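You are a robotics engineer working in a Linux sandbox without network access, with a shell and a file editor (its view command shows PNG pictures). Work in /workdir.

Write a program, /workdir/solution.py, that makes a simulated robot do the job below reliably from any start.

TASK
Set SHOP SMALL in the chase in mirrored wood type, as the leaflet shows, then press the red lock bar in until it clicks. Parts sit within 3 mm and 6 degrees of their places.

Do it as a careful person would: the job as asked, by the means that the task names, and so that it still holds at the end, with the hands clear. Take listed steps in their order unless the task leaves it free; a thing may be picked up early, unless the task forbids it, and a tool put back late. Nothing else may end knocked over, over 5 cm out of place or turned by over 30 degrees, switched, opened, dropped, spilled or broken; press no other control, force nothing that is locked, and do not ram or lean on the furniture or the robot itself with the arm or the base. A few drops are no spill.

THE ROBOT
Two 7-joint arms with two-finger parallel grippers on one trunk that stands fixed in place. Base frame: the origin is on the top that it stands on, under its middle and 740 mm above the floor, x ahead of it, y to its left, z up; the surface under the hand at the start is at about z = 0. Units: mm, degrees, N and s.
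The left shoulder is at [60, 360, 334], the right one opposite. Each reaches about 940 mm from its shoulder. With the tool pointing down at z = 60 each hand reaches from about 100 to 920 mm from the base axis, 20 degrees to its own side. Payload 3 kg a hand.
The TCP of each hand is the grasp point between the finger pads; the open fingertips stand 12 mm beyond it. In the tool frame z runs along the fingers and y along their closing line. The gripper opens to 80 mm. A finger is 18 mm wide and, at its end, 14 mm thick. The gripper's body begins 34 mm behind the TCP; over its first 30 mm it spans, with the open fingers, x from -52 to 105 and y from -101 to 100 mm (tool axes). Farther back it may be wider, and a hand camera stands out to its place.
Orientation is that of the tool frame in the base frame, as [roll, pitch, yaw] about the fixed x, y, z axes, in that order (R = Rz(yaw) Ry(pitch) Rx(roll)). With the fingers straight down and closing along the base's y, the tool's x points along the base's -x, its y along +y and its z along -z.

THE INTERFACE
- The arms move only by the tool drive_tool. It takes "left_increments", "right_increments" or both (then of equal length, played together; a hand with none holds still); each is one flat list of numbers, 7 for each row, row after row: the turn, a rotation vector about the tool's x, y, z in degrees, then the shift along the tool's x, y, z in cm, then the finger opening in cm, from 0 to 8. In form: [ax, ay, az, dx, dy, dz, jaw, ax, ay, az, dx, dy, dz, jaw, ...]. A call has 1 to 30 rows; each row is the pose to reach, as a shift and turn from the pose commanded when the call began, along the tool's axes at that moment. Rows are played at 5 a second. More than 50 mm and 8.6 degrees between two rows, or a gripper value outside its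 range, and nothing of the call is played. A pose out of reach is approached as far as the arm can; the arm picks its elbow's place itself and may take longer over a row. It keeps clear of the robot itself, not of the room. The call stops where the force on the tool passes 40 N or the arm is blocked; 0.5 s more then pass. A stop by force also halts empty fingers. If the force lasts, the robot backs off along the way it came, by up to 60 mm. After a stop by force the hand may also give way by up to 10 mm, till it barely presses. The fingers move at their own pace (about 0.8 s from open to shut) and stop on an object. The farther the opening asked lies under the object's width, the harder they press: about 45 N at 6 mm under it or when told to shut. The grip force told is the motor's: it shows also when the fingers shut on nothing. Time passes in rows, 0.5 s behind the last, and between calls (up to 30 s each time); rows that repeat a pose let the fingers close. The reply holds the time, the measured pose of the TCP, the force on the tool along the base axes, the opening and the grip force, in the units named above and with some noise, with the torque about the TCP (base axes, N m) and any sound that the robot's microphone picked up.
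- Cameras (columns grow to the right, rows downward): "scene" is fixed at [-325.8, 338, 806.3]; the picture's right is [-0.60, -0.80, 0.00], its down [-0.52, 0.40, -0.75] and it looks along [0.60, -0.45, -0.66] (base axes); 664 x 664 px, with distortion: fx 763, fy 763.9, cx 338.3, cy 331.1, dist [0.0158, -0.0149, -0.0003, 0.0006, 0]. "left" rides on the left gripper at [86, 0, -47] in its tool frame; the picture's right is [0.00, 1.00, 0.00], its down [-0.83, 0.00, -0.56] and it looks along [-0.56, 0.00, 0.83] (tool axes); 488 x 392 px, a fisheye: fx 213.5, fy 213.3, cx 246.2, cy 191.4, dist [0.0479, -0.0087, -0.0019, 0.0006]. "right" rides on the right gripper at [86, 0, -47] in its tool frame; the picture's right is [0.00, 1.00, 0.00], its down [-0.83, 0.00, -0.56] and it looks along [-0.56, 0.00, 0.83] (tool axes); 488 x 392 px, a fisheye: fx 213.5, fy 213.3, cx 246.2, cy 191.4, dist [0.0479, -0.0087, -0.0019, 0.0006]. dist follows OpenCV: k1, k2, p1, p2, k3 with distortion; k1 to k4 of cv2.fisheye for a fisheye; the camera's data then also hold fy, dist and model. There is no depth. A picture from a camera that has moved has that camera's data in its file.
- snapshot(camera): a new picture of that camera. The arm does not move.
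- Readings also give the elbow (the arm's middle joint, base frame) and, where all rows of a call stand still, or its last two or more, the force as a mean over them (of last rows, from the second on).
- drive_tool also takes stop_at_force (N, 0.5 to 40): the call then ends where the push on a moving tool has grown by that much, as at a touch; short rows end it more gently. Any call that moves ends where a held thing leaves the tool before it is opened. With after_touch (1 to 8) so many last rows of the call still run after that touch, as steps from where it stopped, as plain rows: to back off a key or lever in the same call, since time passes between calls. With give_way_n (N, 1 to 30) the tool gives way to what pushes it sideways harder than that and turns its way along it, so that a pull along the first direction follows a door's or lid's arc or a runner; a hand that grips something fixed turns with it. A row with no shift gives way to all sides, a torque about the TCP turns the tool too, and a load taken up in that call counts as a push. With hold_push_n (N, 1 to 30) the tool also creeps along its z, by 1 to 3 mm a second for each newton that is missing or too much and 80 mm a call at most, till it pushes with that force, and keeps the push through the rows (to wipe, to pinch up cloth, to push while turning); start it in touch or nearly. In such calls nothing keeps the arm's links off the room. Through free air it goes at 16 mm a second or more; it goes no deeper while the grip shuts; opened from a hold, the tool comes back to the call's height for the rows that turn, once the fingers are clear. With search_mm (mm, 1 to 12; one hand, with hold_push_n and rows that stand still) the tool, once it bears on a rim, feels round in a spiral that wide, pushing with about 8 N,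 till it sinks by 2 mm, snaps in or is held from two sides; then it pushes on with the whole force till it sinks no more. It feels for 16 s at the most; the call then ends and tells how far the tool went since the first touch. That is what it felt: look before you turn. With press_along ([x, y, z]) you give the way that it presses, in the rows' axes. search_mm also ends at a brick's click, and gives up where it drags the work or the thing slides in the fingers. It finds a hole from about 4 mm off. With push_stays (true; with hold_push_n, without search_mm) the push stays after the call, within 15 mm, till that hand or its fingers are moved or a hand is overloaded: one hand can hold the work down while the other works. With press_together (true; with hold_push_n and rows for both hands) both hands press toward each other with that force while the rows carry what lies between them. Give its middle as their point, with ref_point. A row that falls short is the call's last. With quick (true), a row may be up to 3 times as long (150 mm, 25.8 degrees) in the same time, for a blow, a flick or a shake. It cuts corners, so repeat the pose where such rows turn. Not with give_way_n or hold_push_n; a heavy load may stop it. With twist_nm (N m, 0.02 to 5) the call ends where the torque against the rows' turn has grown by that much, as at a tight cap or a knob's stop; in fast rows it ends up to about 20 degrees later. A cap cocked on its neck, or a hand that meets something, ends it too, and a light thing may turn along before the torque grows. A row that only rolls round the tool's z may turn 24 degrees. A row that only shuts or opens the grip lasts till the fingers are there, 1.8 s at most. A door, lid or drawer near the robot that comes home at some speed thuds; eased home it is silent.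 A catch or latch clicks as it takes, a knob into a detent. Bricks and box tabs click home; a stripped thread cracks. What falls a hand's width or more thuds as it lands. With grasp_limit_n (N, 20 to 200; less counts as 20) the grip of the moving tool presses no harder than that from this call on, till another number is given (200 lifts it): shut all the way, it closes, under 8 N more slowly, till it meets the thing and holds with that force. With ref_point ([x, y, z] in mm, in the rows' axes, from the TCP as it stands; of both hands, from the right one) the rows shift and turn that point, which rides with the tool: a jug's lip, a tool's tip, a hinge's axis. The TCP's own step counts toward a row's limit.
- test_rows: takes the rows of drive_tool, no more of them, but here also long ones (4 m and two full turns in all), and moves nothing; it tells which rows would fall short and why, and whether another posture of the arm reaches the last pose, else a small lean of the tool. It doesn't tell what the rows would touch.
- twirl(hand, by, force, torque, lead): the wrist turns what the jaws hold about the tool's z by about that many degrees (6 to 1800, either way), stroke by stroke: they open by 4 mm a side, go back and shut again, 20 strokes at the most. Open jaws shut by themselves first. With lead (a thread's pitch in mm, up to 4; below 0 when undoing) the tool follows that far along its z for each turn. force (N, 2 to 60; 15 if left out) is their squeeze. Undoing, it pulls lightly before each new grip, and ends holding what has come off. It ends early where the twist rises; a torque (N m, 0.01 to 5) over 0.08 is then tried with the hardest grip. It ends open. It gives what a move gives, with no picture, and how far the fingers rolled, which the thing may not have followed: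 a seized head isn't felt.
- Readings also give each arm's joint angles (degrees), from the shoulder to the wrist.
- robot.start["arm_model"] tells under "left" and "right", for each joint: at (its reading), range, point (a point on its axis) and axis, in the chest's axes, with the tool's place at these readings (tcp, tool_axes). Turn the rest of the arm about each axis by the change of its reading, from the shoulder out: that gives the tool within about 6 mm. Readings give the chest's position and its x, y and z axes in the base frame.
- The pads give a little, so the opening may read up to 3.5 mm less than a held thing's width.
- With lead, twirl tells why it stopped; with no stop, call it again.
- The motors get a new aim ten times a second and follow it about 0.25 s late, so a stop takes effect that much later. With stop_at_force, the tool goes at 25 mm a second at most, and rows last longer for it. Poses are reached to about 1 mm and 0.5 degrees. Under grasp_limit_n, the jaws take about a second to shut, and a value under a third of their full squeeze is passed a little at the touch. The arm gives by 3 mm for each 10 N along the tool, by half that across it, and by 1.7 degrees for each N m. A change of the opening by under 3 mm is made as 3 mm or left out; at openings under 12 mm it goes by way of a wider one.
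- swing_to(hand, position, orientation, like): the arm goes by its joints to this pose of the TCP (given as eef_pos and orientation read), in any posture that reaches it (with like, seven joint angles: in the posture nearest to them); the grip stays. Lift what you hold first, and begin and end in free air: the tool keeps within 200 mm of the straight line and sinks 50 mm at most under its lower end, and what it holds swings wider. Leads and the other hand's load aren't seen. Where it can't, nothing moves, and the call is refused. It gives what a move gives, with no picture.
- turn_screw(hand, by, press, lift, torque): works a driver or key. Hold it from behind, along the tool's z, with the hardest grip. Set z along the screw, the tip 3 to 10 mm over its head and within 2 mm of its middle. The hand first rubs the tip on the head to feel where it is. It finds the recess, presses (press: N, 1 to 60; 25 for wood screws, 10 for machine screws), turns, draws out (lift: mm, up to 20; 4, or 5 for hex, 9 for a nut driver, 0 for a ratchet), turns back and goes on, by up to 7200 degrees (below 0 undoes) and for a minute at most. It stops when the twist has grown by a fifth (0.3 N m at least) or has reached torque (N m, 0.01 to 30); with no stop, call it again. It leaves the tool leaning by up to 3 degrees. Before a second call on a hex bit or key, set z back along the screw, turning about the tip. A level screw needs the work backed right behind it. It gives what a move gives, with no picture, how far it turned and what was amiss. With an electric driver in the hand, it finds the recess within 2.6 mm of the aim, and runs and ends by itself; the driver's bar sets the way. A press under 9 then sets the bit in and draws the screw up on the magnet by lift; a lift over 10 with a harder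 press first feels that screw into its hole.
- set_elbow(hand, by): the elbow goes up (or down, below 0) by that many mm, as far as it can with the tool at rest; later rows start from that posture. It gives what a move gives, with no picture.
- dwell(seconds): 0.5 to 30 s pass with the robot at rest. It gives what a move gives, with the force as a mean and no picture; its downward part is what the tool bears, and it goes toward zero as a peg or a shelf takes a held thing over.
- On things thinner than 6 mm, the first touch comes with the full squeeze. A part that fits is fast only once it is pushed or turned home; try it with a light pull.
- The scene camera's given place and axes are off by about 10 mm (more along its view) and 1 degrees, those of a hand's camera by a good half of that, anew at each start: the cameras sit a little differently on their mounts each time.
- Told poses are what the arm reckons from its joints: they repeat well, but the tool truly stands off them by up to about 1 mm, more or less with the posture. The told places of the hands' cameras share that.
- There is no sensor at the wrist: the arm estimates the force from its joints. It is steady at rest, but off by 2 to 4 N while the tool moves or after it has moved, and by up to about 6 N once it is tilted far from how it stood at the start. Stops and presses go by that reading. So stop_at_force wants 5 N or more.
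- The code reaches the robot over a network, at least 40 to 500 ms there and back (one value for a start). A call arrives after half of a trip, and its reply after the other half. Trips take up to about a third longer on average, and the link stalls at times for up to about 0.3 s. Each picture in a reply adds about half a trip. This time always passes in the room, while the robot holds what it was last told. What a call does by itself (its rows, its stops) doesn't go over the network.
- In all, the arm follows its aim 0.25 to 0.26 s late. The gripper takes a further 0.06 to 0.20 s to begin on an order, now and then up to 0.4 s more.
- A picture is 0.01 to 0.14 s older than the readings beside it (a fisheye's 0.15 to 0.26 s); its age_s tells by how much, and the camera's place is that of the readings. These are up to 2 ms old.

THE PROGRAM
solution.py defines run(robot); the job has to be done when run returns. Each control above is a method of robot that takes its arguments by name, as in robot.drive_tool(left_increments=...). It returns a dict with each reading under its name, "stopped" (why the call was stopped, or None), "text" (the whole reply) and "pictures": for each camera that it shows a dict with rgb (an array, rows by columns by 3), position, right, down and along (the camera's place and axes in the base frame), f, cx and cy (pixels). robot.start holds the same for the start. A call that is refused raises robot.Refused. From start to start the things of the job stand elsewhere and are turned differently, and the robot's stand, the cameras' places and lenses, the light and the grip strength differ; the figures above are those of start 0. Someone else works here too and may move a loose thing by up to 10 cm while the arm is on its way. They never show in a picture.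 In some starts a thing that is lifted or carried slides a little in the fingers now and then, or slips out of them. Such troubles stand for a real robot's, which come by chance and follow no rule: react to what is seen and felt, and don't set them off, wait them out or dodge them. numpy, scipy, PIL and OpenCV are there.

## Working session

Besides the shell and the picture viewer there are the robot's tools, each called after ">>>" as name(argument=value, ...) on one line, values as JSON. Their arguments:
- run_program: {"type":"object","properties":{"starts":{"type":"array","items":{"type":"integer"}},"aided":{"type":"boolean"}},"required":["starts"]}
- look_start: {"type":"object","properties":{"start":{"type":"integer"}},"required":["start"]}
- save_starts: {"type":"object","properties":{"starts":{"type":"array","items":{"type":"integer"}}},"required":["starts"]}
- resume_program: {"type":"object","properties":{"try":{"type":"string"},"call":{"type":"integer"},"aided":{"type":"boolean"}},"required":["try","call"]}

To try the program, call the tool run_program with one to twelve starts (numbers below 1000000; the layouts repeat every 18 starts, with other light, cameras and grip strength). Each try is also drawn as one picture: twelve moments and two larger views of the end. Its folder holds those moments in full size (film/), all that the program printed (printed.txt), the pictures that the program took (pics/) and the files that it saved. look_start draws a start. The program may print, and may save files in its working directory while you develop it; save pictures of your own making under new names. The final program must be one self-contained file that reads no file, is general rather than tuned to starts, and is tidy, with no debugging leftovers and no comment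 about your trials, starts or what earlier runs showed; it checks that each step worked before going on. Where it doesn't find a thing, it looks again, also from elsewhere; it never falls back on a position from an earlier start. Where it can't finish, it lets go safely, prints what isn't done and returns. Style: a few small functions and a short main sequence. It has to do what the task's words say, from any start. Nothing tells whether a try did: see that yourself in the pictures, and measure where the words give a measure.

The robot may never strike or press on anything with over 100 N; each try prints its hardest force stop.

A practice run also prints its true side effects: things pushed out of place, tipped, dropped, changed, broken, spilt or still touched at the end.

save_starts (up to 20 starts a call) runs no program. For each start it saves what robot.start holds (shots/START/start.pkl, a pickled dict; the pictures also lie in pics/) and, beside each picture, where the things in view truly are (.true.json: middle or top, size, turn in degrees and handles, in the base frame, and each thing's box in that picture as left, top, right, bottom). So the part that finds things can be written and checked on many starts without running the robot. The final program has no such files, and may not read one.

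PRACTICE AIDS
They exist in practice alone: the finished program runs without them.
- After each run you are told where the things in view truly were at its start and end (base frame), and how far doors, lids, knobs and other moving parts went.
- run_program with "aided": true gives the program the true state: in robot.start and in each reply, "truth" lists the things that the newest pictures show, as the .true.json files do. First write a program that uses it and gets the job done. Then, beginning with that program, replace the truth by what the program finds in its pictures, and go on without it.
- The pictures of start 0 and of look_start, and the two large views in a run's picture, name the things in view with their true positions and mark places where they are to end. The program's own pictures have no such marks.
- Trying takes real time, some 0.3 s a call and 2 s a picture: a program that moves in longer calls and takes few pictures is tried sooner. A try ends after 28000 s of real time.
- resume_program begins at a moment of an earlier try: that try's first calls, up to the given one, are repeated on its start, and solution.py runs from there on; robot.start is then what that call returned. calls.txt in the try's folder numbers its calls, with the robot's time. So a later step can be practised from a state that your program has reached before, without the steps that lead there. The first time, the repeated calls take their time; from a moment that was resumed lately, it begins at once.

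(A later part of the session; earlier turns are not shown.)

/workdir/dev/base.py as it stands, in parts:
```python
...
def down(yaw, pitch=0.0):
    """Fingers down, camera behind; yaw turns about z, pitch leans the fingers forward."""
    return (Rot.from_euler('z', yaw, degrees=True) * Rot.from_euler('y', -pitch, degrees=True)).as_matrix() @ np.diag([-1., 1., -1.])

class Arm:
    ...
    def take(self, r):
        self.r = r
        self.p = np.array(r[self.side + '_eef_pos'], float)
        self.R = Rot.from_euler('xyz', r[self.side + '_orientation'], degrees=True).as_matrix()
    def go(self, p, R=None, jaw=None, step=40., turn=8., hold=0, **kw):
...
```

View /tmp/m0.png

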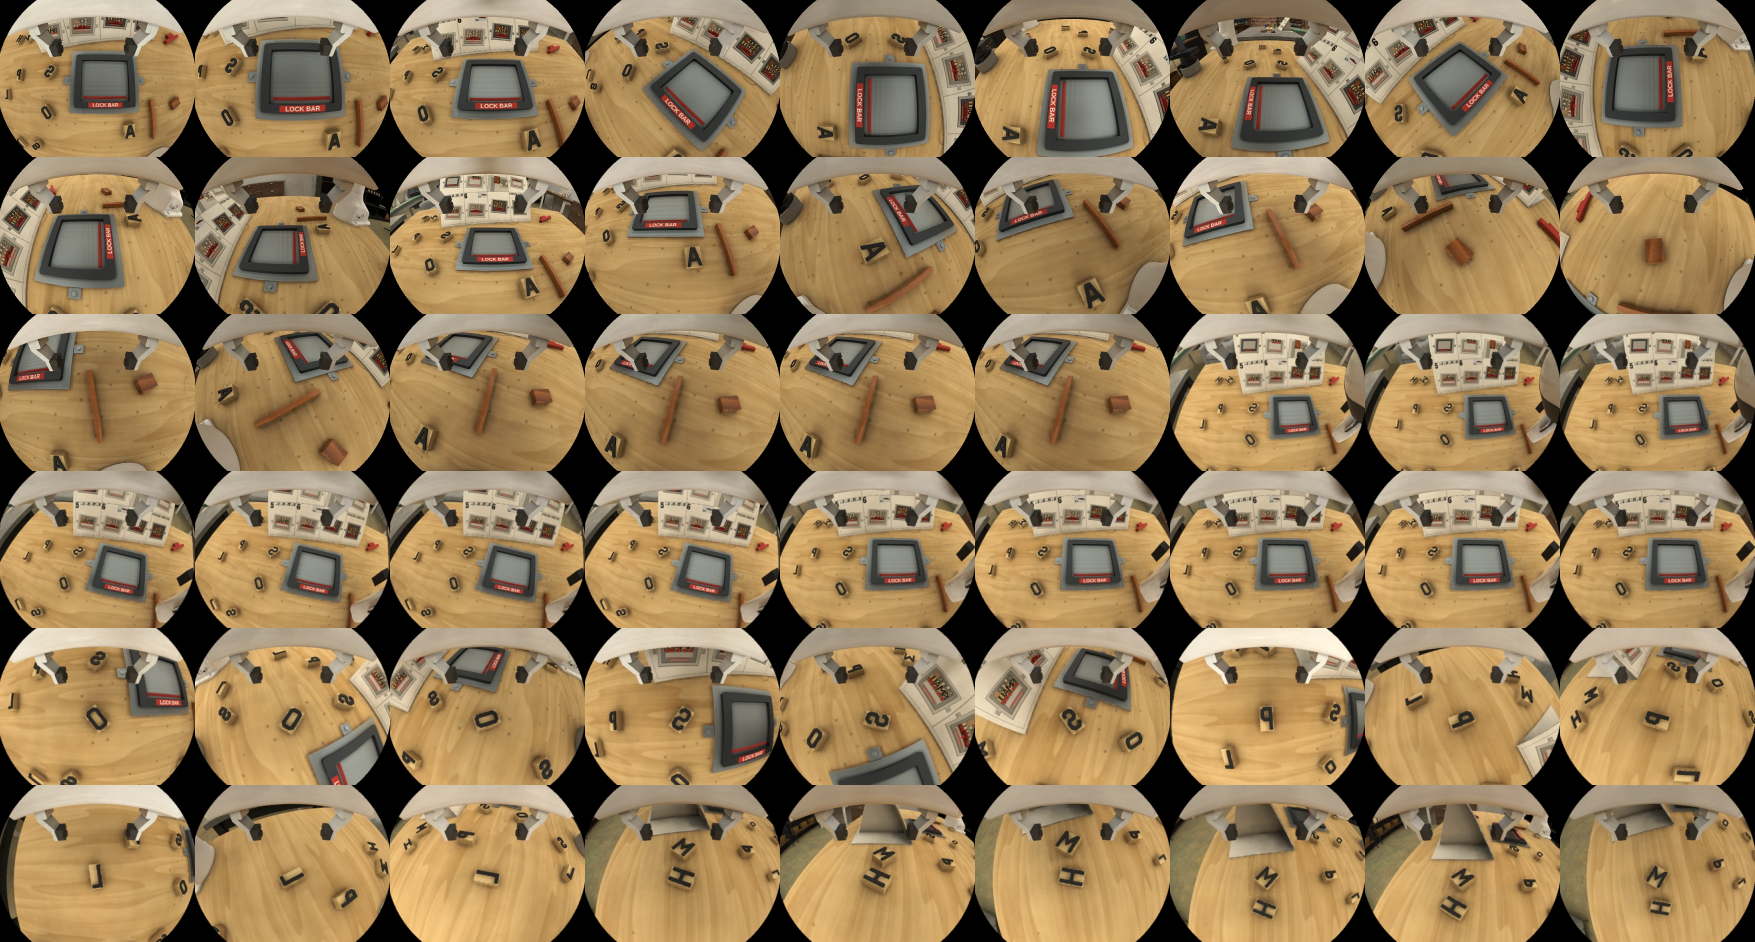

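View /tmp/m1.png

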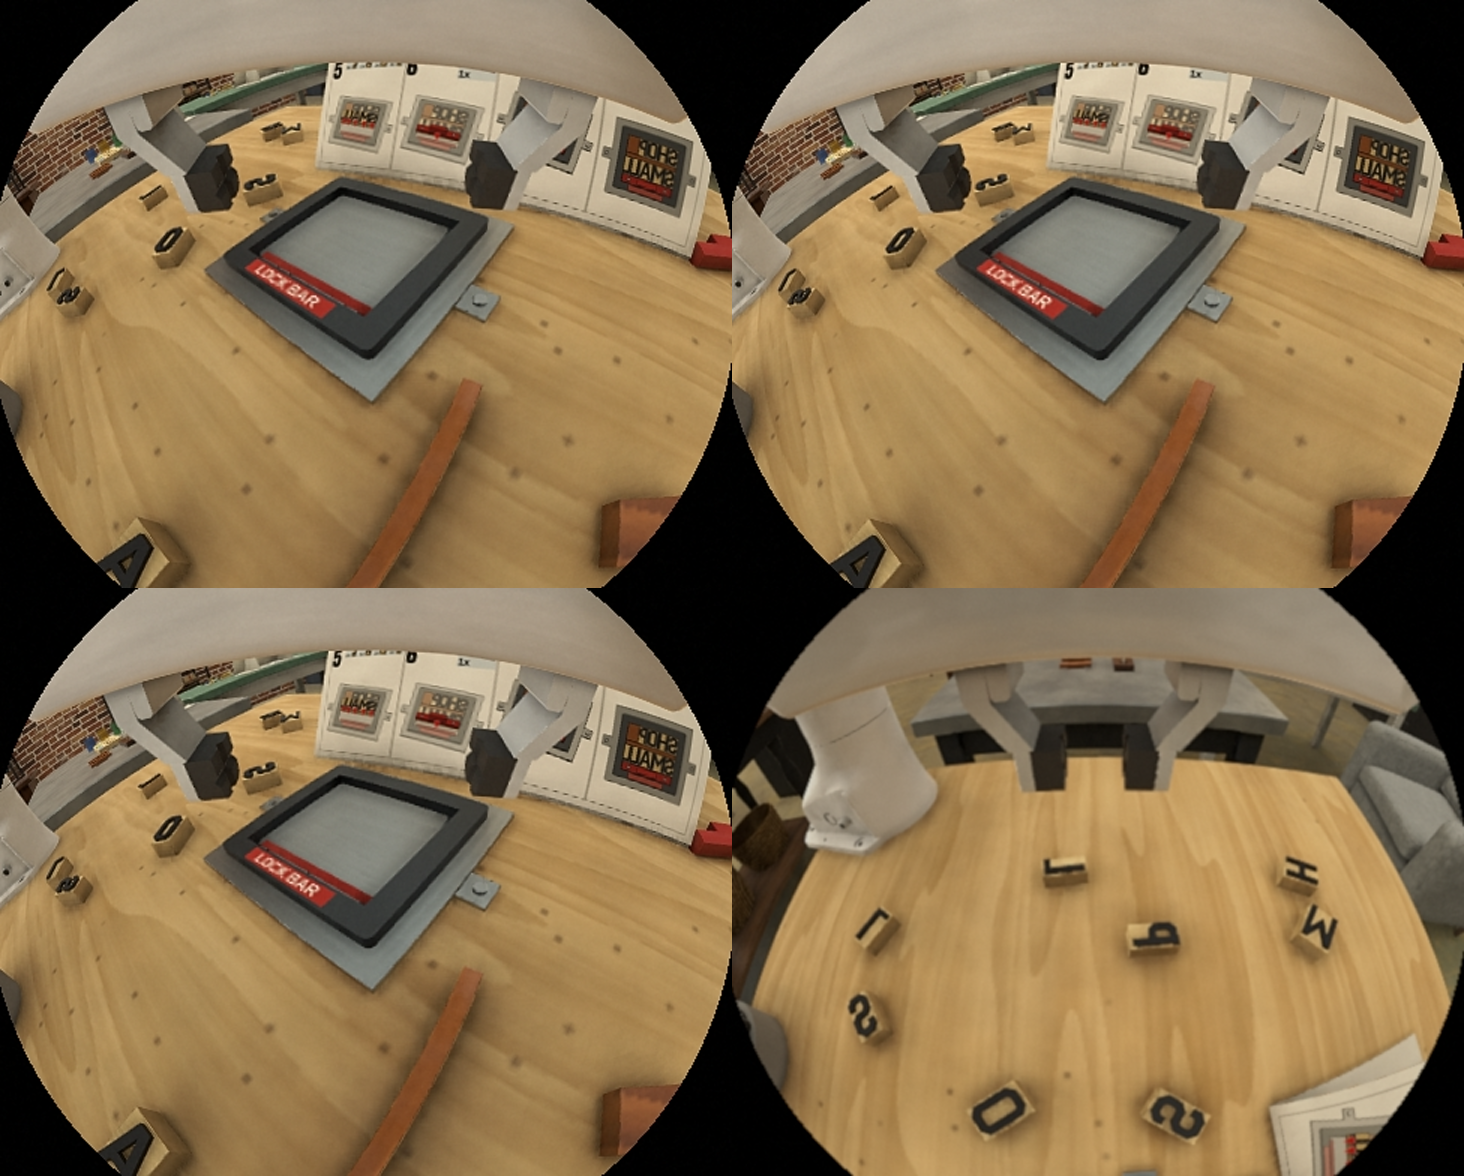

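```bash
cd /workdir; grep -v "^{" runs/004_start0/printed.txt | cut -c1-300 | head -30; sed -n 55,80p runs/004_start0/calls.txt | tr '\n' ';'; python3 -c "
import pickle,cv2,numpy as np
from scipy.spatial.transform import Rotation as Rot
S=pickle.load(open('runs/004_start0/shots.pkl','rb'))
for i,s in enumerate(S[:37]): print(i,s['tag'],s['p'],Rot.from_matrix(s['R']@np.diag([-1,1,-1])).as_euler('xyz',degrees=True).round(0))
"
```

```text
left hand would fall short: row 1 (row 1: the arm would meet the robot's body; short by 74.0 mm and 0.0 degrees; another posture of the arm reaches the last pose)
every row is in reach
left hand would fall short: row 2 (row 2: joint 2, 7 at its end (1 is at the shoulder); short by 213.0 mm and 2.0 degrees; another posture of the arm reaches the last pose)
55 67.7 s drive_tool;56 68.5 s drive_tool;57 69.3 s drive_tool;58 69.5 s snapshot;59 70.3 s drive_tool;60 70.5 s snapshot;61 71.4 s drive_tool;62 71.5 s snapshot;63 72.4 s drive_tool;64 73.2 s drive_tool;65 76.0 s drive_tool;66 76.8 s drive_tool;67 77.0 s snapshot;68 77.9 s drive_tool;69 78.0 s snapshot;70 78.9 s drive_tool;71 79.0 s snapshot;72 80.3 s drive_tool;73 80.4 s snapshot;74 81.3 s drive_tool;75 81.5 s snapshot;76 82.4 s drive_tool;77 82.5 s snapshot;78 83.4 s drive_tool;79 83.5 s snapshot;80 84.8 s drive_tool;0 chase [ 396.9 -124.   156.5] [ 0. 25.  1.]
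1 chase [ 397.8 -124.9   96. ] [ 0. 25. -0.]
2 chase [ 345.4 -125.3  137.7] [ 0. -0. -0.]
3 chase [ 362.6 -107.7  126. ] [-0. 10. 45.]
4 chase [344.6 -80.  110. ] [ 0. 20. 90.]
5 chase [ 345.3 -115.3  119.8] [-0.  0. 90.]
6 chase [ 344.8 -163.   141.1] [ -0. -15.  90.]
7 chase [ 362.6 -142.9  126.2] [ -0.  10. -45.]
8 chase [ 345.2 -169.6  109.9] [  0.  20. -90.]
9 chase [ 345.3 -134.5  120. ] [ -0.   0. -90.]
10 chase [343.9 -87.1 140.6] [  0. -15. -90.]
11 chase [ 287.2 -124.8  164. ] [ -0. -15.   0.]
12 a [ 276.8 -191.8  119. ] [ 0.  9. -0.]
13 a [ 248.7 -183.9   87.8] [-1. 10. 70.]
14 a [ 250.  -227.3   87.2] [ -0.  10. -18.]
15 block [ 275.7 -269.1   91. ] [ -1.  14. -14.]
16 block [ 313.  -365.4   88. ] [ 0. 10. 70.]
17 block [ 312.7 -436.3   88.3] [  0.  10. -70.]
18 strip [ 310.7 -298.1   75.3] [ 0. 27.  1.]
19 strip [ 269.6 -263.5   87.9] [-0. 10. 70.]
20 strip [ 269.2 -287.4   87.6] [ 0. 10. 23.]
21 bar [ 290.3 -298.5   92. ] [-0.  9. 22.]
22 bar [ 290.3 -298.5   92. ] [-0.  9. 22.]
23 bar [ 290.3 -298.5   92. ] [-0.  9. 22.]
24 chase [355.  -41.5 262.7] [0. 0. 0.]
25 chase [355.  -41.5 262.8] [0. 0. 0.]
26 chase [355.  -41.5 262.8] [0. 0. 0.]
27 chase [357.8 -65.1 215.5] [-1.  4. 16.]
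28 chase [357.8 -65.  215.6] [-1.  4. 16.]
29 chase [357.8 -65.  215.6] [-1.  4. 16.]
30 chase [357.8 -65.  215.6] [-1.  4. 16.]
31 chase [358.8 -83.3 193.6] [0. 5. 1.]
32 chase [358.8 -83.3 193.8] [0. 5. 1.]
33 chase [358.8 -83.3 193.8] [0. 5. 1.]
34 chase [358.8 -83.3 193.8] [0. 5. 1.]
35 chase [358.8 -83.3 193.8] [0. 5. 1.]
36 o [338.7  16.5  71.5] [-0. 27. -0.]
```

View /workdir/runs/004_start0/film.png

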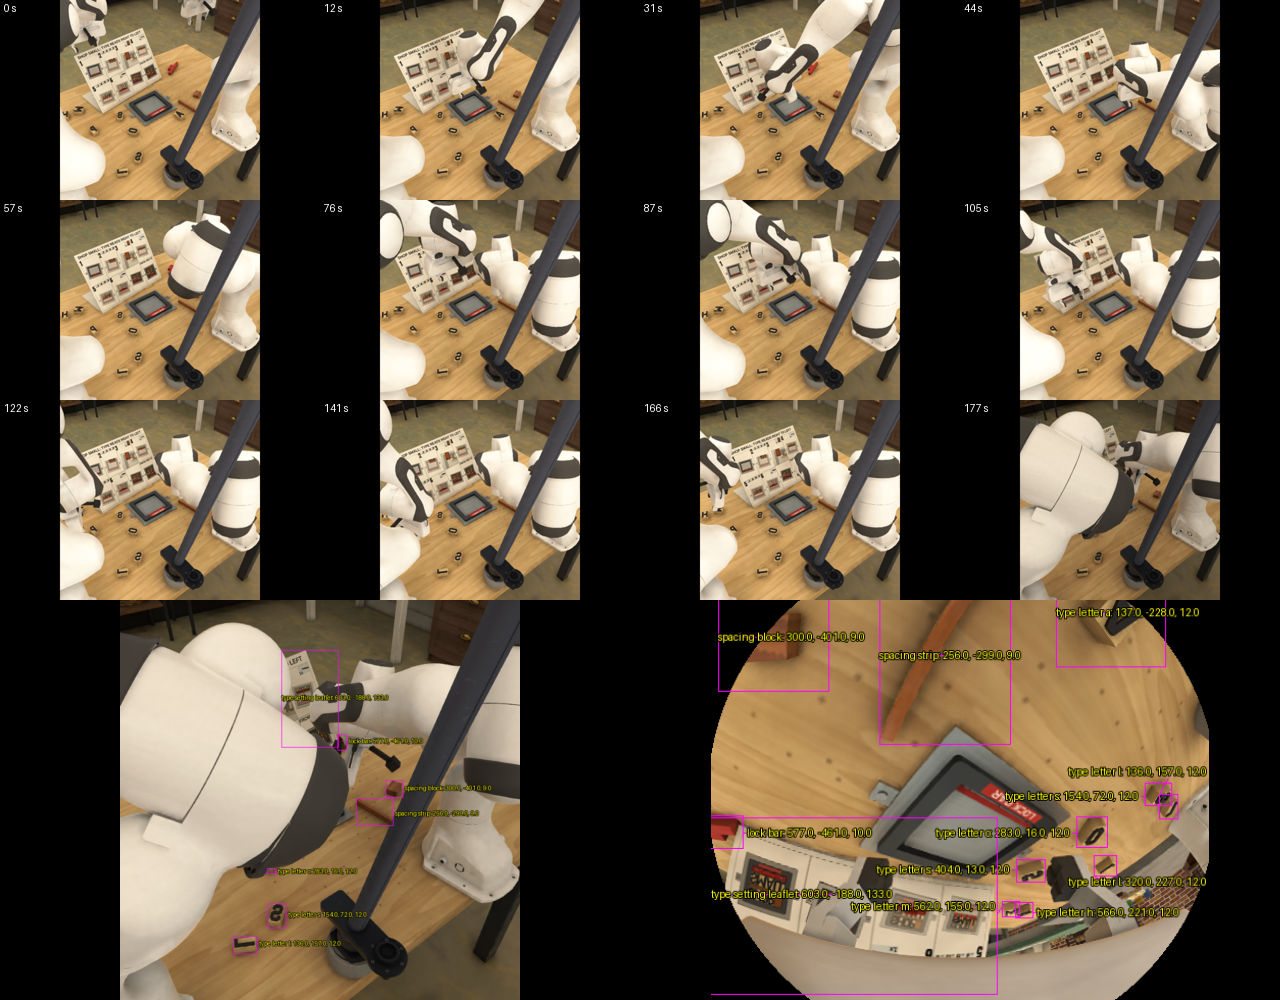

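```bash
cd /workdir; cat > dev/vis0.py <<'EOF'
import numpy as np, cv2, pickle
from scipy.spatial.transform import Rotation as Rot
from scipy.optimize import least_squares
from scipy import ndimage as ndi
def campose(s, cal=None):
    R = np.column_stack([s['right'], s['down'], s['along']]); u,_,vt=np.linalg.svd(R); R=u@vt
    t = np.array(s['position'], float)
    if cal is not None:
        t = t + R @ cal[:3]; R = R @ Rot.from_rotvec(cal[3:6], degrees=True).as_matrix()
    return R, t
def proj(s, P, cal=None):
    R, t = campose(s, cal)
    c = (P - t) @ R
    r = np.hypot(c[...,0], c[...,1]) + 1e-9
    th = np.arctan2(r, c[...,2]); k = s['dist']; t2 = th*th
    d = th * (1 + t2*(k[0] + t2*(k[1] + t2*(k[2] + t2*k[3])))) / r
    return np.stack([s['cx'] + s['f']*d*c[...,0], s['cy'] + s['fy']*d*c[...,1]], -1)
def rect(s, c, yaw, z, half, res, cal=None, interp=cv2.INTER_CUBIC):
    g = np.arange(-half, half+res/2, res); U, V = np.meshgrid(g, -g)
    a = np.radians(yaw)
    P = np.stack([c[0] + U*np.cos(a) - V*np.sin(a), c[1] + U*np.sin(a) + V*np.cos(a), np.full(U.shape, z)], -1)
    m = proj(s, P, cal).astype(np.float32)
    return cv2.remap(s['rgb'], m[...,0], m[...,1], interp)
EOF
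python3 -c "
import sys; sys.path.insert(0,'dev')
from vis0 import *
S=pickle.load(open('runs/004_start0/shots.pkl','rb'))
ims=[rect(S[i],(350,-125),-90,17,125,0.5) for i in (1,4,8)]
cv2.imwrite('/tmp/m0.png',np.hstack(ims)[...,::-1])
"
```

```text
(no output)
```

View /tmp/m0.png

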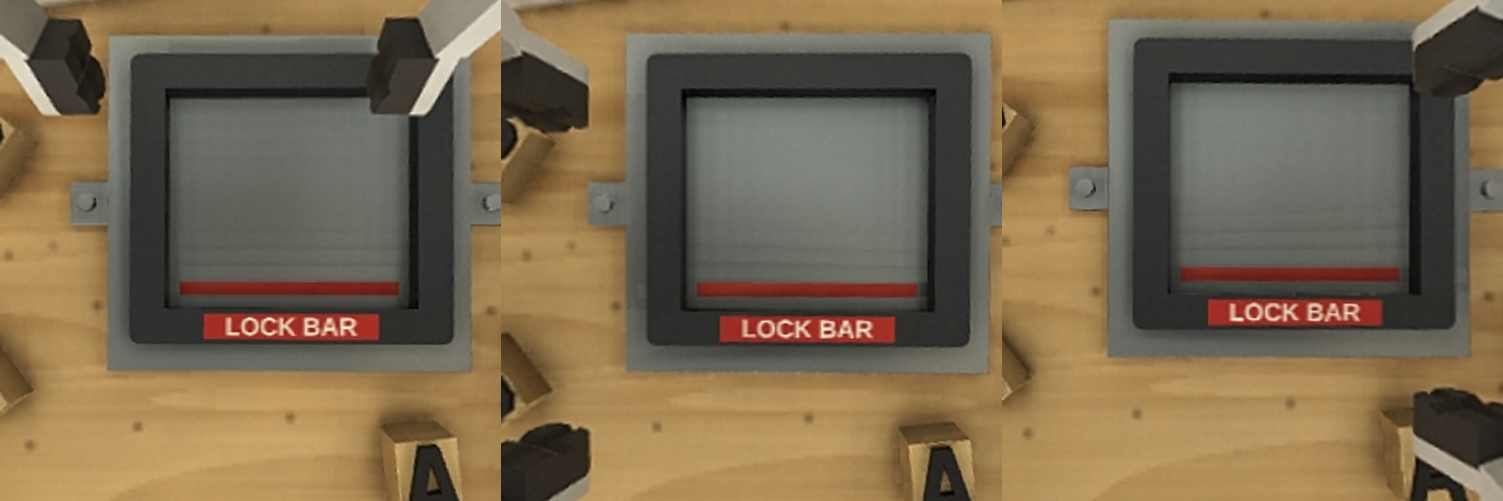

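```bash
cd /workdir; cat > dev/fitchase.py <<'EOF'
import sys; sys.path.insert(0,'dev')
from vis0 import *
S=pickle.load(open('runs/004_start0/shots.pkl','rb'))[:12]+pickle.load(open('runs/003_start0/shots.pkl','rb'))[8:11]
names='x y yaw iw id ow od H B pw pd lw l0 l1 sw s0 s1 bias'.split()
x0=dict(x=373,y=-149,yaw=-90,iw=66,id=58,ow=84,od=76,H=14,B=3,pw=99,pd=91,lw=45,l0=-74,l1=-60,sw=61,s0=-52,s1=-45,bias=0)
def rectedges(x0,x1,y0,y1,z,out,m=4,n=14):
    t=np.linspace(0,1,n); E=[]
    mx=min(m,(x1-x0)/3); my=min(m,(y1-y0)/3)
    xs=x0+mx+(x1-x0-2*mx)*t; ys=y0+my+(y1-y0-2*my)*t
    if y1-y0<20: ys=ys[::4]
    for X,Y,N in ((xs,y0,(0,-1)),(xs,y1,(0,1)),(x0,ys,(-1,0)),(x1,ys,(1,0))):
        X,Y=np.broadcast_arrays(X,Y)
        E.append(np.column_stack([X,Y,np.full(len(X),z),np.full(len(X),N[0]*out),np.full(len(X),N[1]*out)]))
    return np.vstack(E)
def model(v):
    d=dict(zip(names,v))
    G=[('dark',-1,rectedges(-d['iw'],d['iw'],-d['id'],d['id'],d['H'],-1,10)),
       ('dark',1,rectedges(-d['iw'],d['iw'],-d['id'],d['id'],d['B'],-1,14)),
       ('dark',-1,rectedges(-d['ow'],d['ow'],-d['od'],d['od'],d['H'],1,12)),
       ('dark',1,rectedges(-d['ow'],d['ow'],-d['od'],d['od'],d['B'],1,12)),
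       ('blue',-1,rectedges(-d['pw'],d['pw'],-d['pd'],d['pd'],d['B'],1,8)),
       ('red',0,rectedges(-d['lw'],d['lw'],d['l0'],d['l1'],d['H'],1)),
       ('red',0,rectedges(-d['sw'],d['sw'],d['s0'],d['s1'],d['B'],1)),
       ('dark',2,rectedges(-d['iw'],d['iw'],-d['id'],d['id'],d['H'],-1,10))]
    R=Rot.from_euler('z',d['yaw'],degrees=True).as_matrix()
    E=np.vstack([g[2] for g in G]); gi=np.concatenate([[i]*len(g[2]) for i,g in enumerate(G)])
    P=E[:,:3]@R.T+[d['x'],d['y'],0]; N=np.column_stack([E[:,3:],np.zeros(len(E))])@R.T
    return P,N,gi,G
def chan(s):
    f=s['rgb'].astype(np.float32)
    return dict(dark=-f[...,1],red=f[...,0]-f[...,1],blue=f[...,2]-0.6*f[...,0])
C=[chan(s) for s in S]
def measure(s,c,v,cal,rng):
    P,N,gi,G=model(v); _,t=campose(s,cal)
    T=np.cross([0,0,1],N); p=proj(s,P,cal); e=proj(s,P+T*.1,cal)-p; n=np.column_stack([e[:,1],-e[:,0]]); n/=np.linalg.norm(n,axis=1)[:,None]
    n*=np.sign(((proj(s,P+N*.1,cal)-p)*n).sum(1))[:,None]
    face=((t-P)*N).sum(1)/np.linalg.norm(t-P,axis=1)
    k=np.arange(-rng,rng+.01,.25); out=[]
    for i,(ch,side,_) in enumerate(G):
        ok=(gi==i)&((side==0)|(face*side>0.02*abs(side)))&(p[:,0]>8)&(p[:,0]<480)&(p[:,1]>8)&(p[:,1]<335)
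        if side==2: ok&=(face>0.3)&(rng<=2)
        I=np.nonzero(ok)[0]
        q=p[I,None]+n[I,None]*k[:,None]
        g=(ndi.map_coordinates(c[ch],(q-n[I,None]*.7)[...,::-1].transpose(2,0,1),order=3)-ndi.map_coordinates(c[ch],(q+n[I,None]*.7)[...,::-1].transpose(2,0,1),order=3))
        if side==2: g=-g
        j=g.argmax(1); 
        for a,b,gg in zip(I,j,g):
            if 0<b<len(k)-1 and gg[b]>8:
                o=k[b]+.25*.5*(gg[b-1]-gg[b+1])/(gg[b-1]-2*gg[b]+gg[b+1])
                out.append((a,*(p[a]+n[a]*o),*n[a],i))
    return np.array(out)
v=np.array([x0[k] for k in names],float); cal=np.zeros(6)
for it,rng in enumerate((14,14,10,8,5,3,2,2,2)):
    M=[measure(s,c,v,cal,rng) for s,c in zip(S,C)]
    free=[0,1,2] if it<3 else list(range(len(v)-1))
    def res(z):
        vv=v.copy(); vv[free]=z[6:]; P=model(vv)[0]
        return np.concatenate([((proj(s,P[m[:,0].astype(int)],z[:6])-m[:,1:3])*m[:,3:5]).sum(1) for s,m in zip(S,M)])
    r=least_squares(res,np.r_[cal,v[free]],loss='cauchy',f_scale=max(.3,rng/6)); cal=r.x[:6]; v[free]=r.x[6:]
    print(it,len(r.fun),np.median(abs(r.fun)).round(3),cal.round(2),dict(zip(names,v.round(2).tolist())) if it in(2,8) else '')
allm=np.vstack(M)
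for i in range(8): print(i,(allm[:,5]==i).sum(),np.median(r.fun[allm[:,5]==i]).round(2),np.median(abs(r.fun[allm[:,5]==i])).round(2))
# free poses per view
def res2(z):
    vv=v.copy(); vv[[4,5,6,8,9,10,11,12,13,14,15,16]]=z[:12]; P=model(vv)[0]
    return np.concatenate([((proj(s,P[m[:,0].astype(int)],z[12+6*i:18+6*i])-m[:,1:3])*m[:,3:5]).sum(1) for i,(s,m) in enumerate(zip(S,M))])
r=least_squares(res2,np.r_[v[[4,5,6,8,9,10,11,12,13,14,15,16]],np.tile(cal,len(S))],loss='cauchy',f_scale=.3)
print(np.median(abs(r.fun)),r.x[:12].round(2)); print((r.x[12:].reshape(-1,6)-cal).round(2))
for i in range(8): print(i,np.median(r.fun[allm[:,5]==i]).round(2),np.median(abs(r.fun[allm[:,5]==i])).round(2))
np.save('/tmp/calR.npy',cal)
cv2.imwrite('/tmp/m0.png',np.hstack([rect(S[i],v[:2],v[2],v[7],110,.4,cal) for i in (1,5,9)])[...,::-1])
EOF
python3 dev/fitchase.py
```

```text
0 3211 0.774 [-4.08  0.4  -1.97 -0.68  0.09  0.22] 
1 3407 0.722 [-5.14  0.85 -2.24 -0.59  0.3   0.24] 
2 3390 0.664 [-5.11  1.   -2.32 -0.56  0.28  0.28] {'x': 380.55, 'y': -150.8, 'yaw': -90.4, 'iw': 66.0, 'id': 58.0, 'ow': 84.0, 'od': 76.0, 'H': 14.0, 'B': 3.0, 'pw': 99.0, 'pd': 91.0, 'lw': 45.0, 'l0': -74.0, 'l1': -60.0, 'sw': 61.0, 's0': -52.0, 's1': -45.0, 'bias': 0.0}
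3 3398 0.183 [-5.44  2.15 -4.63 -0.59  0.4   0.05] 
4 3389 0.176 [-5.5   2.12 -4.57 -0.6   0.42  0.03] 
5 3361 0.17 [-5.57  2.09 -4.53 -0.6   0.45 -0.  ] 
6 3788 0.167 [-5.61  2.06 -4.47 -0.61  0.46 -0.01] 
7 3789 0.166 [-5.61  2.06 -4.47 -0.61  0.46 -0.01] 
8 3789 0.166 [-5.61  2.06 -4.47 -0.61  0.46 -0.01] {'x': 380.35, 'y': -150.49, 'yaw': -90.04, 'iw': 65.63, 'id': 57.45, 'ow': 83.7, 'od': 75.47, 'H': 16.29, 'B': 6.37, 'pw': 99.37, 'pd': 92.52, 'lw': 45.11, 'l0': -73.17, 'l1': -59.81, 'sw': 59.87, 's0': -50.93, 's1': -43.48, 'bias': 0.0}
0 83 -0.05 0.21
1 710 0.04 0.16
2 724 0.01 0.16
3 84 -0.08 0.19
4 678 0.0 0.32
5 540 -0.01 0.15
6 540 0.01 0.13
7 430 -0.03 0.14
0.1255393875913437 [ 57.44  83.69  75.43   6.4   99.35  92.42  45.15 -73.13 -59.75  59.9
 -50.88 -43.44]
[[ 1.14  1.01  0.07  0.2  -0.22  0.01]
 [-0.01  0.36  0.07  0.16 -0.03  0.04]
 [ 0.48 -0.68 -0.09 -0.16 -0.11 -0.08]
 [-0.3   0.54 -0.09  0.15  0.1  -0.01]
 [-0.11  0.25  0.1   0.08  0.03 -0.05]
 [-0.04 -0.19  0.06 -0.02 -0.   -0.06]
 [-0.16 -0.23  0.06 -0.03  0.06 -0.07]
 [ 0.3  -0.17 -0.08 -0.08 -0.08  0.06]
 [ 0.57 -0.34 -0.05 -0.09 -0.18  0.09]
 [ 0.67 -0.41 -0.14 -0.14 -0.12 -0.01]
 [-0.41 -0.5   0.56 -0.15  0.04  0.07]
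 [ 0.12  0.65  0.32  0.18 -0.02 -0.04]
 [ 0.12  0.89 -0.08  0.24  0.    0.07]
 [ 0.49  0.55  0.04  0.12 -0.05  0.04]
 [-0.18  0.12  0.04  0.01  0.04  0.01]]
0 -0.02 0.16
1 0.04 0.13
2 0.01 0.11
3 -0.06 0.16
4 -0.0 0.26
5 -0.01 0.11
6 0.01 0.1
7 -0.02 0.11
```

```bash
cd /workdir; cat > dev/glyphs.py <<'EOF'
src=open('dev/fitchase.py').read().split('v=np.array([x0')[0]
exec(src)
A=pickle.load(open('runs/004_start0/shots.pkl','rb'))
S=[A[i] for i in (24,27,31,36,37,38,39,40,41)]; C=[chan(s) for s in S]
v=np.array([380.35,-150.49,-90.04,65.6,57.5,83.6,75.5,16.2,6.2,99.4,92.5,45.1,-73.2,-59.8,59.9,-50.9,-43.5,0]); cal=np.zeros(6)
for it,rng in enumerate((14,14,10,8,5,3,2,2,2)):
    M=[measure(s,c,v,cal,rng) for s,c in zip(S,C)]
    P=model(v)[0]
    def res(z): return np.concatenate([((proj(s,P[m[:,0].astype(int)],z[:6])-m[:,1:3])*m[:,3:5]).sum(1) for s,m in zip(S,M) if len(m)])
    r=least_squares(res,cal,loss='cauchy',f_scale=max(.3,rng/6)); cal=r.x
print(len(r.fun),np.median(abs(r.fun)).round(3),cal.round(2)); np.save('/tmp/calL.npy',cal)
calR=np.load('/tmp/calR.npy')
T=dict(o=(283,16,-52),s=(404,13,56),p=(397,154,-87),l=(320,227,-82),h=(566,221,-111),m=(562,155,139),a=(236,-219,-84))
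ims=[]
for n,i in dict(s=39,h=50,o=36,p=42,m=53,a=13,l=45).items():
    t=T[n]; im=rect(A[i],t[:2],t[2],23,25,.125,cal if n!='a' else calR).copy()
    for k in range(0,401,40):
        im[k,::4]=(0,200,255) if k!=200 else (255,0,0); im[::4,k]=(0,200,255) if k!=200 else (255,0,0)
    ims.append(im)
ims.append(rect(A[15+2],(300,-401),-155,18,25,.125,calR))
cv2.imwrite('/tmp/m0.png',np.vstack([np.hstack(ims[:4]),np.hstack(ims[4:])])[...,::-1])
EOF
python3 dev/glyphs.py
```

```text
1553 0.233 [  0.5   -0.71 -10.39  -0.5    0.29   0.32]
```

View /tmp/m0.png

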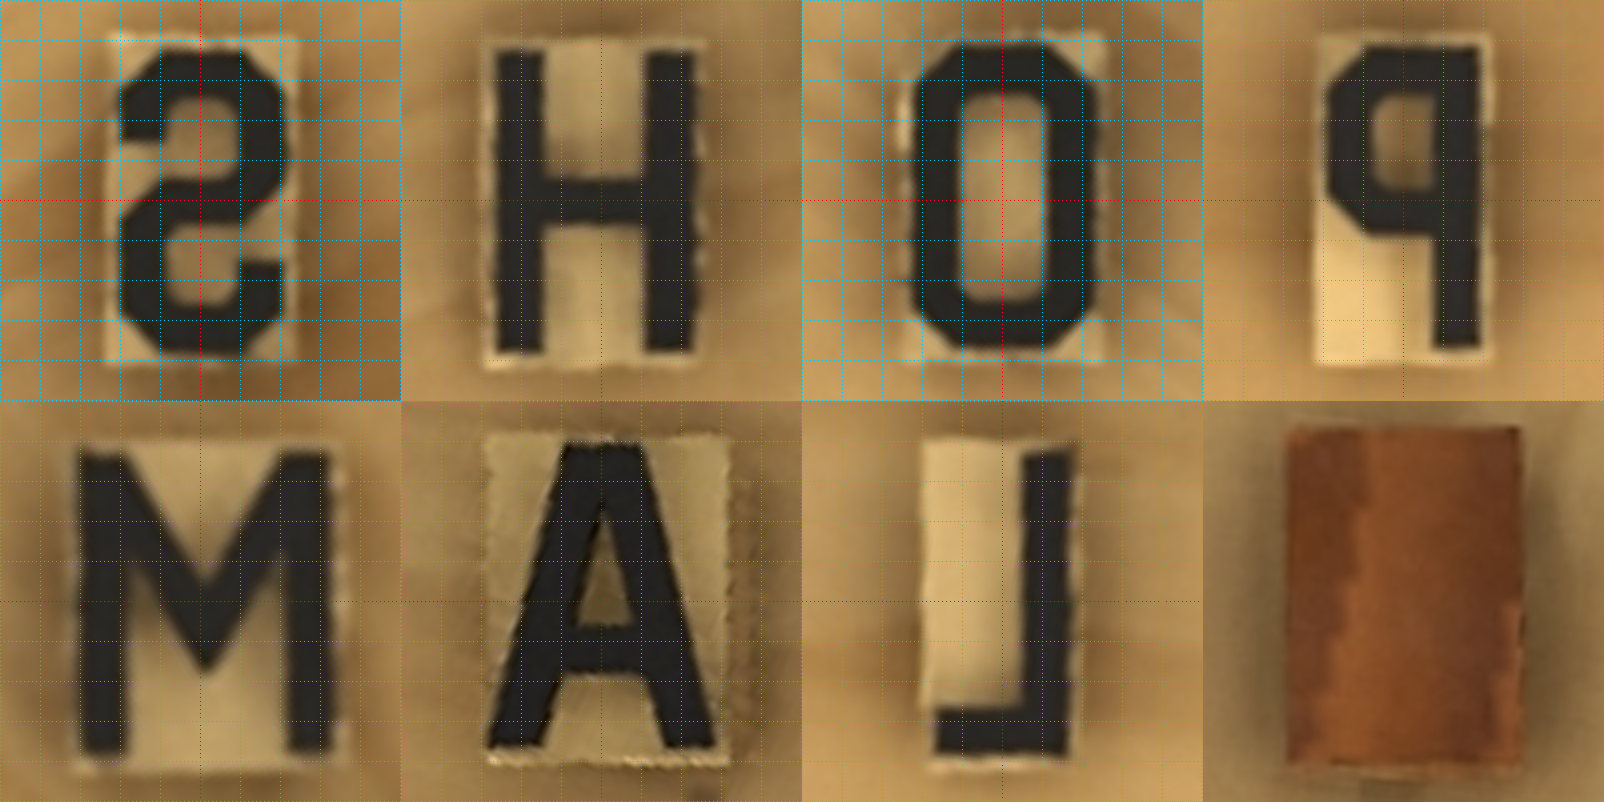

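```bash
cd /workdir; cat > dev/kin0.py <<'EOF'
def pose(p=(0, 0, 0), R=np.eye(3)):
    T = np.eye(4); T[:3, :3] = R; T[:3, 3] = p
    return T

class Chain:
    def __init__(self, start, side):
        m = start['arm_model'][side]
        self.at = np.array(m['at']); self.lo, self.hi = np.array(m['range']).T
        self.axis = np.array(m['axis']); self.axis /= np.linalg.norm(self.axis, axis=1)[:, None]
        self.point = np.array(m['point']) + start['chest position']
        self.tool = pose(np.add(m['tcp'], start['chest position']), Rot.from_matrix(np.array(m['tool_axes']).T).as_matrix())
    def fk(self, q):
        q = np.atleast_2d(q); T = np.tile(np.eye(4), (len(q), 1, 1)); P = []; A = []
        for j in range(7):
            P.append(T[:, :3, :3] @ self.point[j] + T[:, :3, 3]); A.append(T[:, :3, :3] @ self.axis[j])
            S = np.tile(np.eye(4), (len(q), 1, 1))
            S[:, :3, :3] = Rot.from_rotvec(np.outer(q[:, j] - self.at[j], self.axis[j]), degrees=True).as_matrix()
            S[:, :3, 3] = self.point[j] - S[:, :3, :3] @ self.point[j]
            T = T @ S
        return T @ self.tool, np.stack(P, 1), np.stack(A, 1)
    def ik(self, T, q, lock=2, margin=3, n=40):
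        q = np.array(np.atleast_2d(q), float)
        for _ in range(n):
            F, P, A = self.fk(q)
            e = np.hstack([T[..., :3, 3] - F[:, :3, 3], 200 * Rot.from_matrix(T[..., :3, :3] @ F[:, :3, :3].transpose(0, 2, 1)).as_rotvec()])
            J = np.concatenate([np.cross(A, F[:, None, :3, 3] - P), 200 * A], 2)
            if lock is not None: J[:, lock] = 0
            d = np.degrees(np.linalg.solve(J @ J.transpose(0, 2, 1) + 50 * np.eye(7), J @ e[..., None])[..., 0])
            q = np.clip(q + d / np.maximum(1, abs(d).max(1, keepdims=True) / 20), self.lo + margin, self.hi - margin)
        return q, np.linalg.norm(e, axis=1)
EOF
cat > /tmp/t.py <<'EOF'
exec(open('/workdir/dev/base.py').read()); exec(open('/workdir/dev/kin0.py').read())
np.set_printoptions(suppress=True,precision=1,linewidth=160)
s=pickle.load(open('/workdir/shots/0/start.pkl','rb'))
for side in ('left','right'):
    c=Chain(s,side); T,P,A=c.fk(np.zeros(7)); print(side); print(T[0],P[0],A[0].round(2))
    print(c.fk(c.at)[0][0])
c=Chain(s,'right'); rng=np.random.default_rng(0)
for r in (320,280,260,240,200,160,130):
  for z in (23,70):
    seeds=rng.uniform(c.lo,c.hi,(600,7)); seeds[:,3]=rng.uniform(120,170,600); seeds[:,1]=rng.uniform(-30,60,600); seeds[:,0]=rng.uniform(-90,90,600); seeds[:,2]=rng.choice(np.arange(0,91,10),600)
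    q,e=c.ik(pose((60+r,-360,z),down(0)),seeds); q=q[e<.5]
    q=np.unique(q.round(0),axis=0); P=c.fk(q)[1]; o=np.argsort(-P[:,3,2]); print(r,z,len(q))
    for i in o[:3]: print('   ',q[i],'elbow',P[i,3]-[60,-360,0],'wrist',P[i,4]-[60,-360,0])
EOF
time python3 /tmp/t.py
```

```text
left
[[   1.     0.     0.   -28. ]
 [  -0.     1.    -0.   360.2]
 [  -0.     0.     1.  1241.2]
 [   0.     0.     0.     1. ]] [[  60.   360.2  334.2]
 [  60.   360.2  334.2]
 [  60.   360.2  650.2]
 [ 142.5  360.2  650.2]
 [  60.1  360.2 1034.2]
 [  60.1  360.2 1034.2]
 [ -28.   360.2 1141.2]] [[ 0.  0. -1.]
 [ 0.  1.  0.]
 [-0.  0. -1.]
 [ 0.  1.  0.]
 [-0.  0. -1.]
 [ 0.  1.  0.]
 [-0.  0. -1.]]
[[ -1.   -0.    0.  620.1]
 [  0.    1.    0.   28.8]
 [ -0.    0.   -1.  296.1]
 [  0.    0.    0.    1. ]]
right
[[   1.    -0.     0.   -27.9]
 [   0.     1.    -0.  -359.9]
 [  -0.     0.     1.  1241.2]
 [   0.     0.     0.     1. ]] [[  60.  -359.8  334.2]
 [  60.  -359.8  334.2]
 [  60.  -359.8  650.2]
 [ 142.5 -359.8  650.2]
 [  60.1 -359.8 1034.2]
 [  60.1 -359.8 1034.2]
 [ -27.9 -359.8 1141.2]] [[ 0.  0.  1.]
 [ 0.  1.  0.]
 [ 0. -0.  1.]
 [-0.  1. -0.]
 [ 0.  0.  1.]
 [-0.  1. -0.]
 [ 0. -0.  1.]]
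[[  -1.     0.    -0.   447.6]
 [   0.     1.     0.  -494.1]
 [   0.     0.    -1.   348.1]
 [   0.     0.     0.     1. ]]
320 23 13
    [ -0.  15.   0. 167.  -0.  -2.  -0.] elbow [161.5   0.2 618.1] wrist [230.5   0.2 231.4]
    [-11.  16.   0. 164. -44.   0.  33.] elbow [163.4 -31.5 615.2] wrist [244.3 -47.3 231.2]
    [ 11.  16.   0. 164.  44.   0. -33.] elbow [163.4  32.  615.2] wrist [244.3  47.7 231.2]
320 70 11
    [-33.   3.  30. 169. -12.   8.   8.] elbow [ 96.2 -13.1 646. ] wrist [234.2 -10.7 278.3]
    [-22.   3.  20. 169.  -7.   8.   5.] elbow [ 97.7  -8.8 645.7] wrist [234.1  -7.1 277.4]
    [-11.   3.  10. 169.  -3.   8.   2.] elbow [ 98.6  -4.3 645.5] wrist [234.1  -3.4 276.8]
280 23 15
    [  7.  16.  10. 165.  74.  -3. -57.] elbow [162.2  34.6 615.5] wrist [231.1  74.3 230.9]
    [ 18.  16.   0. 164.  80.   0. -62.] elbow [158.3  51.7 615.2] wrist [236.7  77.1 231.2]
    [-18.  16.   0. 164. -80.   0.  62.] elbow [158.3 -51.2 615.2] wrist [236.7 -76.7 231.2]
280 70 9
    [-100.   16.   80.  170.  -67.   17.   45.] elbow [  62.5 -113.2  634. ] wrist [219.1 -64.1 277.2]
    [-100.   16.   80.  170.  -67.   17.   46.] elbow [  62.5 -113.2  634. ] wrist [219.1 -64.1 277.2]
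    [-100.   16.   80.  170.  -66.   17.   45.] elbow [  62.5 -113.2  634. ] wrist [219.1 -64.1 277.2]
260 23 14
    [ 20.  16.   0. 164.  94.   0. -74.] elbow [156.4  57.2 615.2] wrist [233.9  85.3 231.2]
    [-20.  16.   0. 164. -94.   0.  74.] elbow [156.4 -56.7 615.2] wrist [233.9 -84.9 231.2]
    [-41.  17.  20. 164. -95.   6.  72.] elbow [144.2 -87.7 613.7] wrist [234.9 -82.7 231.6]
260 70 5
    [ -23.   15.   30.  151.  154.  -18. -149.] elbow [154.9 -20.7 620.9] wrist [333.8  43.6 277.2]
    [ -31.   16.   40.  152.  145.  -18. -138.] elbow [154.1 -30.5 620.5] wrist [326.7  55.6 278.4]
    [ -39.   18.   50.  154.  136.  -20. -127.] elbow [154.9 -43.9 618.3] wrist [312.8  67.3 276.3]
240 23 11
    [ -32.   16.   10.  165. -105.    3.   82.] elbow [147.7 -75.2 615.5] wrist [226.2 -87.6 230.9]
    [ -21.   16.    0.  164. -107.    0.   87.] elbow [155.4 -59.4 615.2] wrist [232.4 -89.  231.2]
    [ 20.  16.   0. 164. 107.  -0. -87.] elbow [156.4  57.2 615.2] wrist [233.9  85.3 231.2]
240 70 5
    [ -23.   13.   30.  154.  156.  -16. -150.] elbow [145.6 -16.8 626. ] wrist [317.4  42.  277.7]
    [ -38.   15.   50.  157.  138.  -17. -128.] elbow [143.7 -31.9 625.7] wrist [295.3  69.3 277.8]
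    [ -30.   14.   40.  155.  147.  -16. -139.] elbow [145.8 -22.8 625.5] wrist [309.   59.  277.7]
200 23 6
    [ -45.   16.   20.  168. -120.    6.   94.] elbow [134.3 -94.1 616.6] wrist [205.7 -88.  230.4]
    [ -32.   16.   10.  166. -125.    3.  102.] elbow [147.7 -75.2 615.5] wrist [220.  -85.  229.6]
    [ -57.   17.   30.  169. -116.   10.   88.] elbow [ 122.1 -112.1  615.5] wrist [198.9 -88.7 231. ]
200 70 6
    [ -53.   12.   70.  167.  126.  -14. -110.] elbow [118.1 -27.7 637.4] wrist [232.3  81.1 277.7]
    [ -45.   11.   60.  165.  136.  -13. -122.] elbow [121.8 -20.6 636.5] wrist [246.4  74.1 276.3]
    [ -30.    9.   40.  162.  152.  -12. -142.] elbow [123.4  -9.8 636.4] wrist [269.9  51.9 277.2]
160 23 1
    [ -46.   15.   20.  171. -135.    7.  109.] elbow [129.2 -92.9 619.3] wrist [187.3 -83.5 231. ]
160 70 5
    [ -53.    6.   70.  171.  143.   -9. -127.] elbow [ 98.7  -1.9 645.5] wrist [210.8  70.2 276.1]
    [ -46.    5.   60.  170.  149.   -9. -135.] elbow [ 99.1   0.5 645.4] wrist [220.4  59.3 276.5]
    [ -46.    5.   60.  170.  150.   -9. -136.] elbow [ 99.1   0.5 645.4] wrist [220.4  59.3 276.5]
130 23 0
130 70 0
real	0m1.598s
user	0m1.623s
sys	0m0.108s
```

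```bash
cd /workdir; cat > dev/e3.py <<'EOF'
def run(robot):
    np.set_printoptions(suppress=True, precision=1, linewidth=160)
    L, Rr = Arm(robot, 'left'), Arm(robot, 'right')
    ch = {a: Chain(robot.start, a.side) for a in (L, Rr)}
    shots = []
    def snap(a, tag):
        r = robot.snapshot(camera=a.side); s = dict(r['pictures'][a.side]); s.update(tag=tag, side=a.side, p=a.p, R=a.R, jaw=a.jaw); shots.append(s); return r
    def show(a, tag):
        r = a.r
        print(tag, r['t'], r['stopped'], a.p, np.array(r[a.side + '_joint angles']), r[a.side + '_contact_force'], [k + ': ' + str(v) for k, v in r.items() if k != 'text' and k != 'truth' and not k.startswith(('left_', 'right_', 'chest', 'pic', 'stopped')) and k != 't' and 'allow' not in k])
    def swing(a, p, R, seed=None):
        s = 1 if a is Rr else -1
        if seed is None:
            b = np.degrees(np.arctan2(p[1] + 360 * s, p[0] - 60)) * s
            seed = [[b, 10, 0, 130, 0, 40, j7] for j7 in (-150, -45, 60)]
        q, e = ch[a].ik(pose(p, R), seed); q = q[e.argmin()]
        try:
            a.take(robot.swing_to(hand=a.side, position=[float(v) for v in p], orientation=Rot.from_matrix(R).as_euler('xyz', degrees=True).tolist(), like=q.tolist()))
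            show(a, 'swing %s %.1f' % (q, e.min()))
        except robot.Refused as x: print('refused', q, x)
    L.go(L.p + [0, 0, 50]); Rr.go(Rr.p + [0, 0, 20])
    swing(L, [350, 330, 330], down(0)); print(L.r['text'][:60], L.r['text'][-200:])
    swing(Rr, [400, -400, 300], down(0))
    swing(Rr, [350, 20, 260], down(90, 60)); robot.dwell(seconds=.5); snap(Rr, 'hand')
    swing(L, [350, 330, 330], down(90)); robot.dwell(seconds=.5); snap(Rr, 'hand')
    swing(Rr, [400, -400, 300], down(0))
    swing(L, [100, 720, 300], down(90))
    # touch tests
    for pitch in (0, -20, -30, -40, 30, 45, 55, 62, 70):
        R = down(-90 if pitch < 0 else 0, pitch)
        if pitch > 0: R = down(-60, pitch)
        swing(Rr, [450, -480, 130], R)
        Rr.go([450, -480, 75], R)
        Rr.go([450, -480, 5], R, step=4, stop_at_force=6); show(Rr, 'touch %d' % pitch)
        Rr.go([450, -480, 130], R)
    swing(Rr, [450, -400, 100], down(0))
    Rr.go([380, -150, 100], down(90)); show(Rr, 'drive')
    Rr.go([380, -150, 100], down(0)); show(Rr, 'drive')
    Rr.go([380, -150, 100], down(-90)); show(Rr, 'drive')
    Rr.go([250, 100, 100], down(-45)); show(Rr, 'drive')
    Rr.go([250, 300, 100], down(45)); show(Rr, 'drive')
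    Rr.go([400, -400, 100], down(0)); show(Rr, 'drive')
    swing(Rr, [200, -480, 80], down(45), [[-60, 15, 0, 165, -125, 0, 40]])
    print(robot.test_rows(right_increments=[0,0,0,0,0,4.5,8])['text'])
    Rr.go([200, -480, 40]); show(Rr, 'drive')
    snap(Rr, 'near')
    Rr.go([200, -480, 80]); show(Rr, 'drive')
    swing(Rr, [380, -150, 80], down(90))
    swing(Rr, [380, -150, 80], down(-90))
    pickle.dump(shots, open('shots.pkl', 'wb'))
EOF
cat dev/base.py dev/kin0.py dev/e3.py > solution.py
```

```text
(no output)
```

>>> run_program(starts=[9])

```text
start 9: the program crashed; ended at 0 s after 1 calls; force stops 0; side effects: none; picture: runs/005_start9/film.png
truly, at the start (base frame, mm): type letter s middle [223.0, 225.0, 12.0], turned 41.0 degrees; type letter h middle [342.0, 140.0, 12.0], turned -112.0 degrees; type letter o middle [192.0, 315.0, 12.0], turned 133.0 degrees; type letter p middle [420.0, 183.0, 12.0], turned 133.0 degrees; type letter s middle [138.0, 78.0, 12.0], turned -16.0 degrees; type letter m middle [571.0, 209.0, 12.0], turned -103.0 degrees; type letter a middle [294.0, 366.0, 12.0], turned 157.0 degrees; type letter l middle [260.0, 92.0, 12.0], turned 46.0 degrees; type letter l middle [381.0, 333.0, 12.0], turned 109.0 degrees; spacing block middle [278.0, -236.0, 9.0], turned 2.0 degrees; spacing strip middle [432.0, -143.0, 9.0], turned 89.0 degrees; lock bar middle [191.0, -183.0, 10.0], turned -116.0 degrees; type setting leaflet middle [601.0, -48.0, 133.0], turned -89.0 degrees
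truly, at the end (base frame, mm): type letter s middle [223.0, 225.0, 12.0], turned 41.0 degrees; type letter h middle [342.0, 140.0, 12.0], turned -112.0 degrees; type letter o middle [192.0, 315.0, 12.0], turned 133.0 degrees; type letter p middle [420.0, 183.0, 12.0], turned 133.0 degrees; type letter s middle [138.0, 78.0, 12.0], turned -16.0 degrees; type letter m middle [571.0, 209.0, 12.0], turned -103.0 degrees; type letter a middle [294.0, 366.0, 12.0], turned 157.0 degrees; type letter l middle [260.0, 92.0, 12.0], turned 46.0 degrees; type letter l middle [381.0, 333.0, 12.0], turned 109.0 degrees; spacing block middle [278.0, -236.0, 9.0], turned 2.0 degrees; spacing strip middle [432.0, -143.0, 9.0], turned 89.0 degrees; lock bar middle [191.0, -183.0, 10.0], turned -116.0 degrees; type setting leaflet middle [601.0, -48.0, 133.0], turned -89.0 degrees
Traceback (most recent call last):
  File "solution.py", line 82, in run
    L.go(L.p + [0, 0, 50]); Rr.go(Rr.p + [0, 0, 20])
    ~~~~^^^^^^^^^^^^^^^^^^
  File "solution.py", line 27, in go
    r = self.robot.drive_tool(**{self.side + '_increments': [float(v) for row in rows for v in row]}, **kw)
Refused: 8.02 is not a number from 0 to 8
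```

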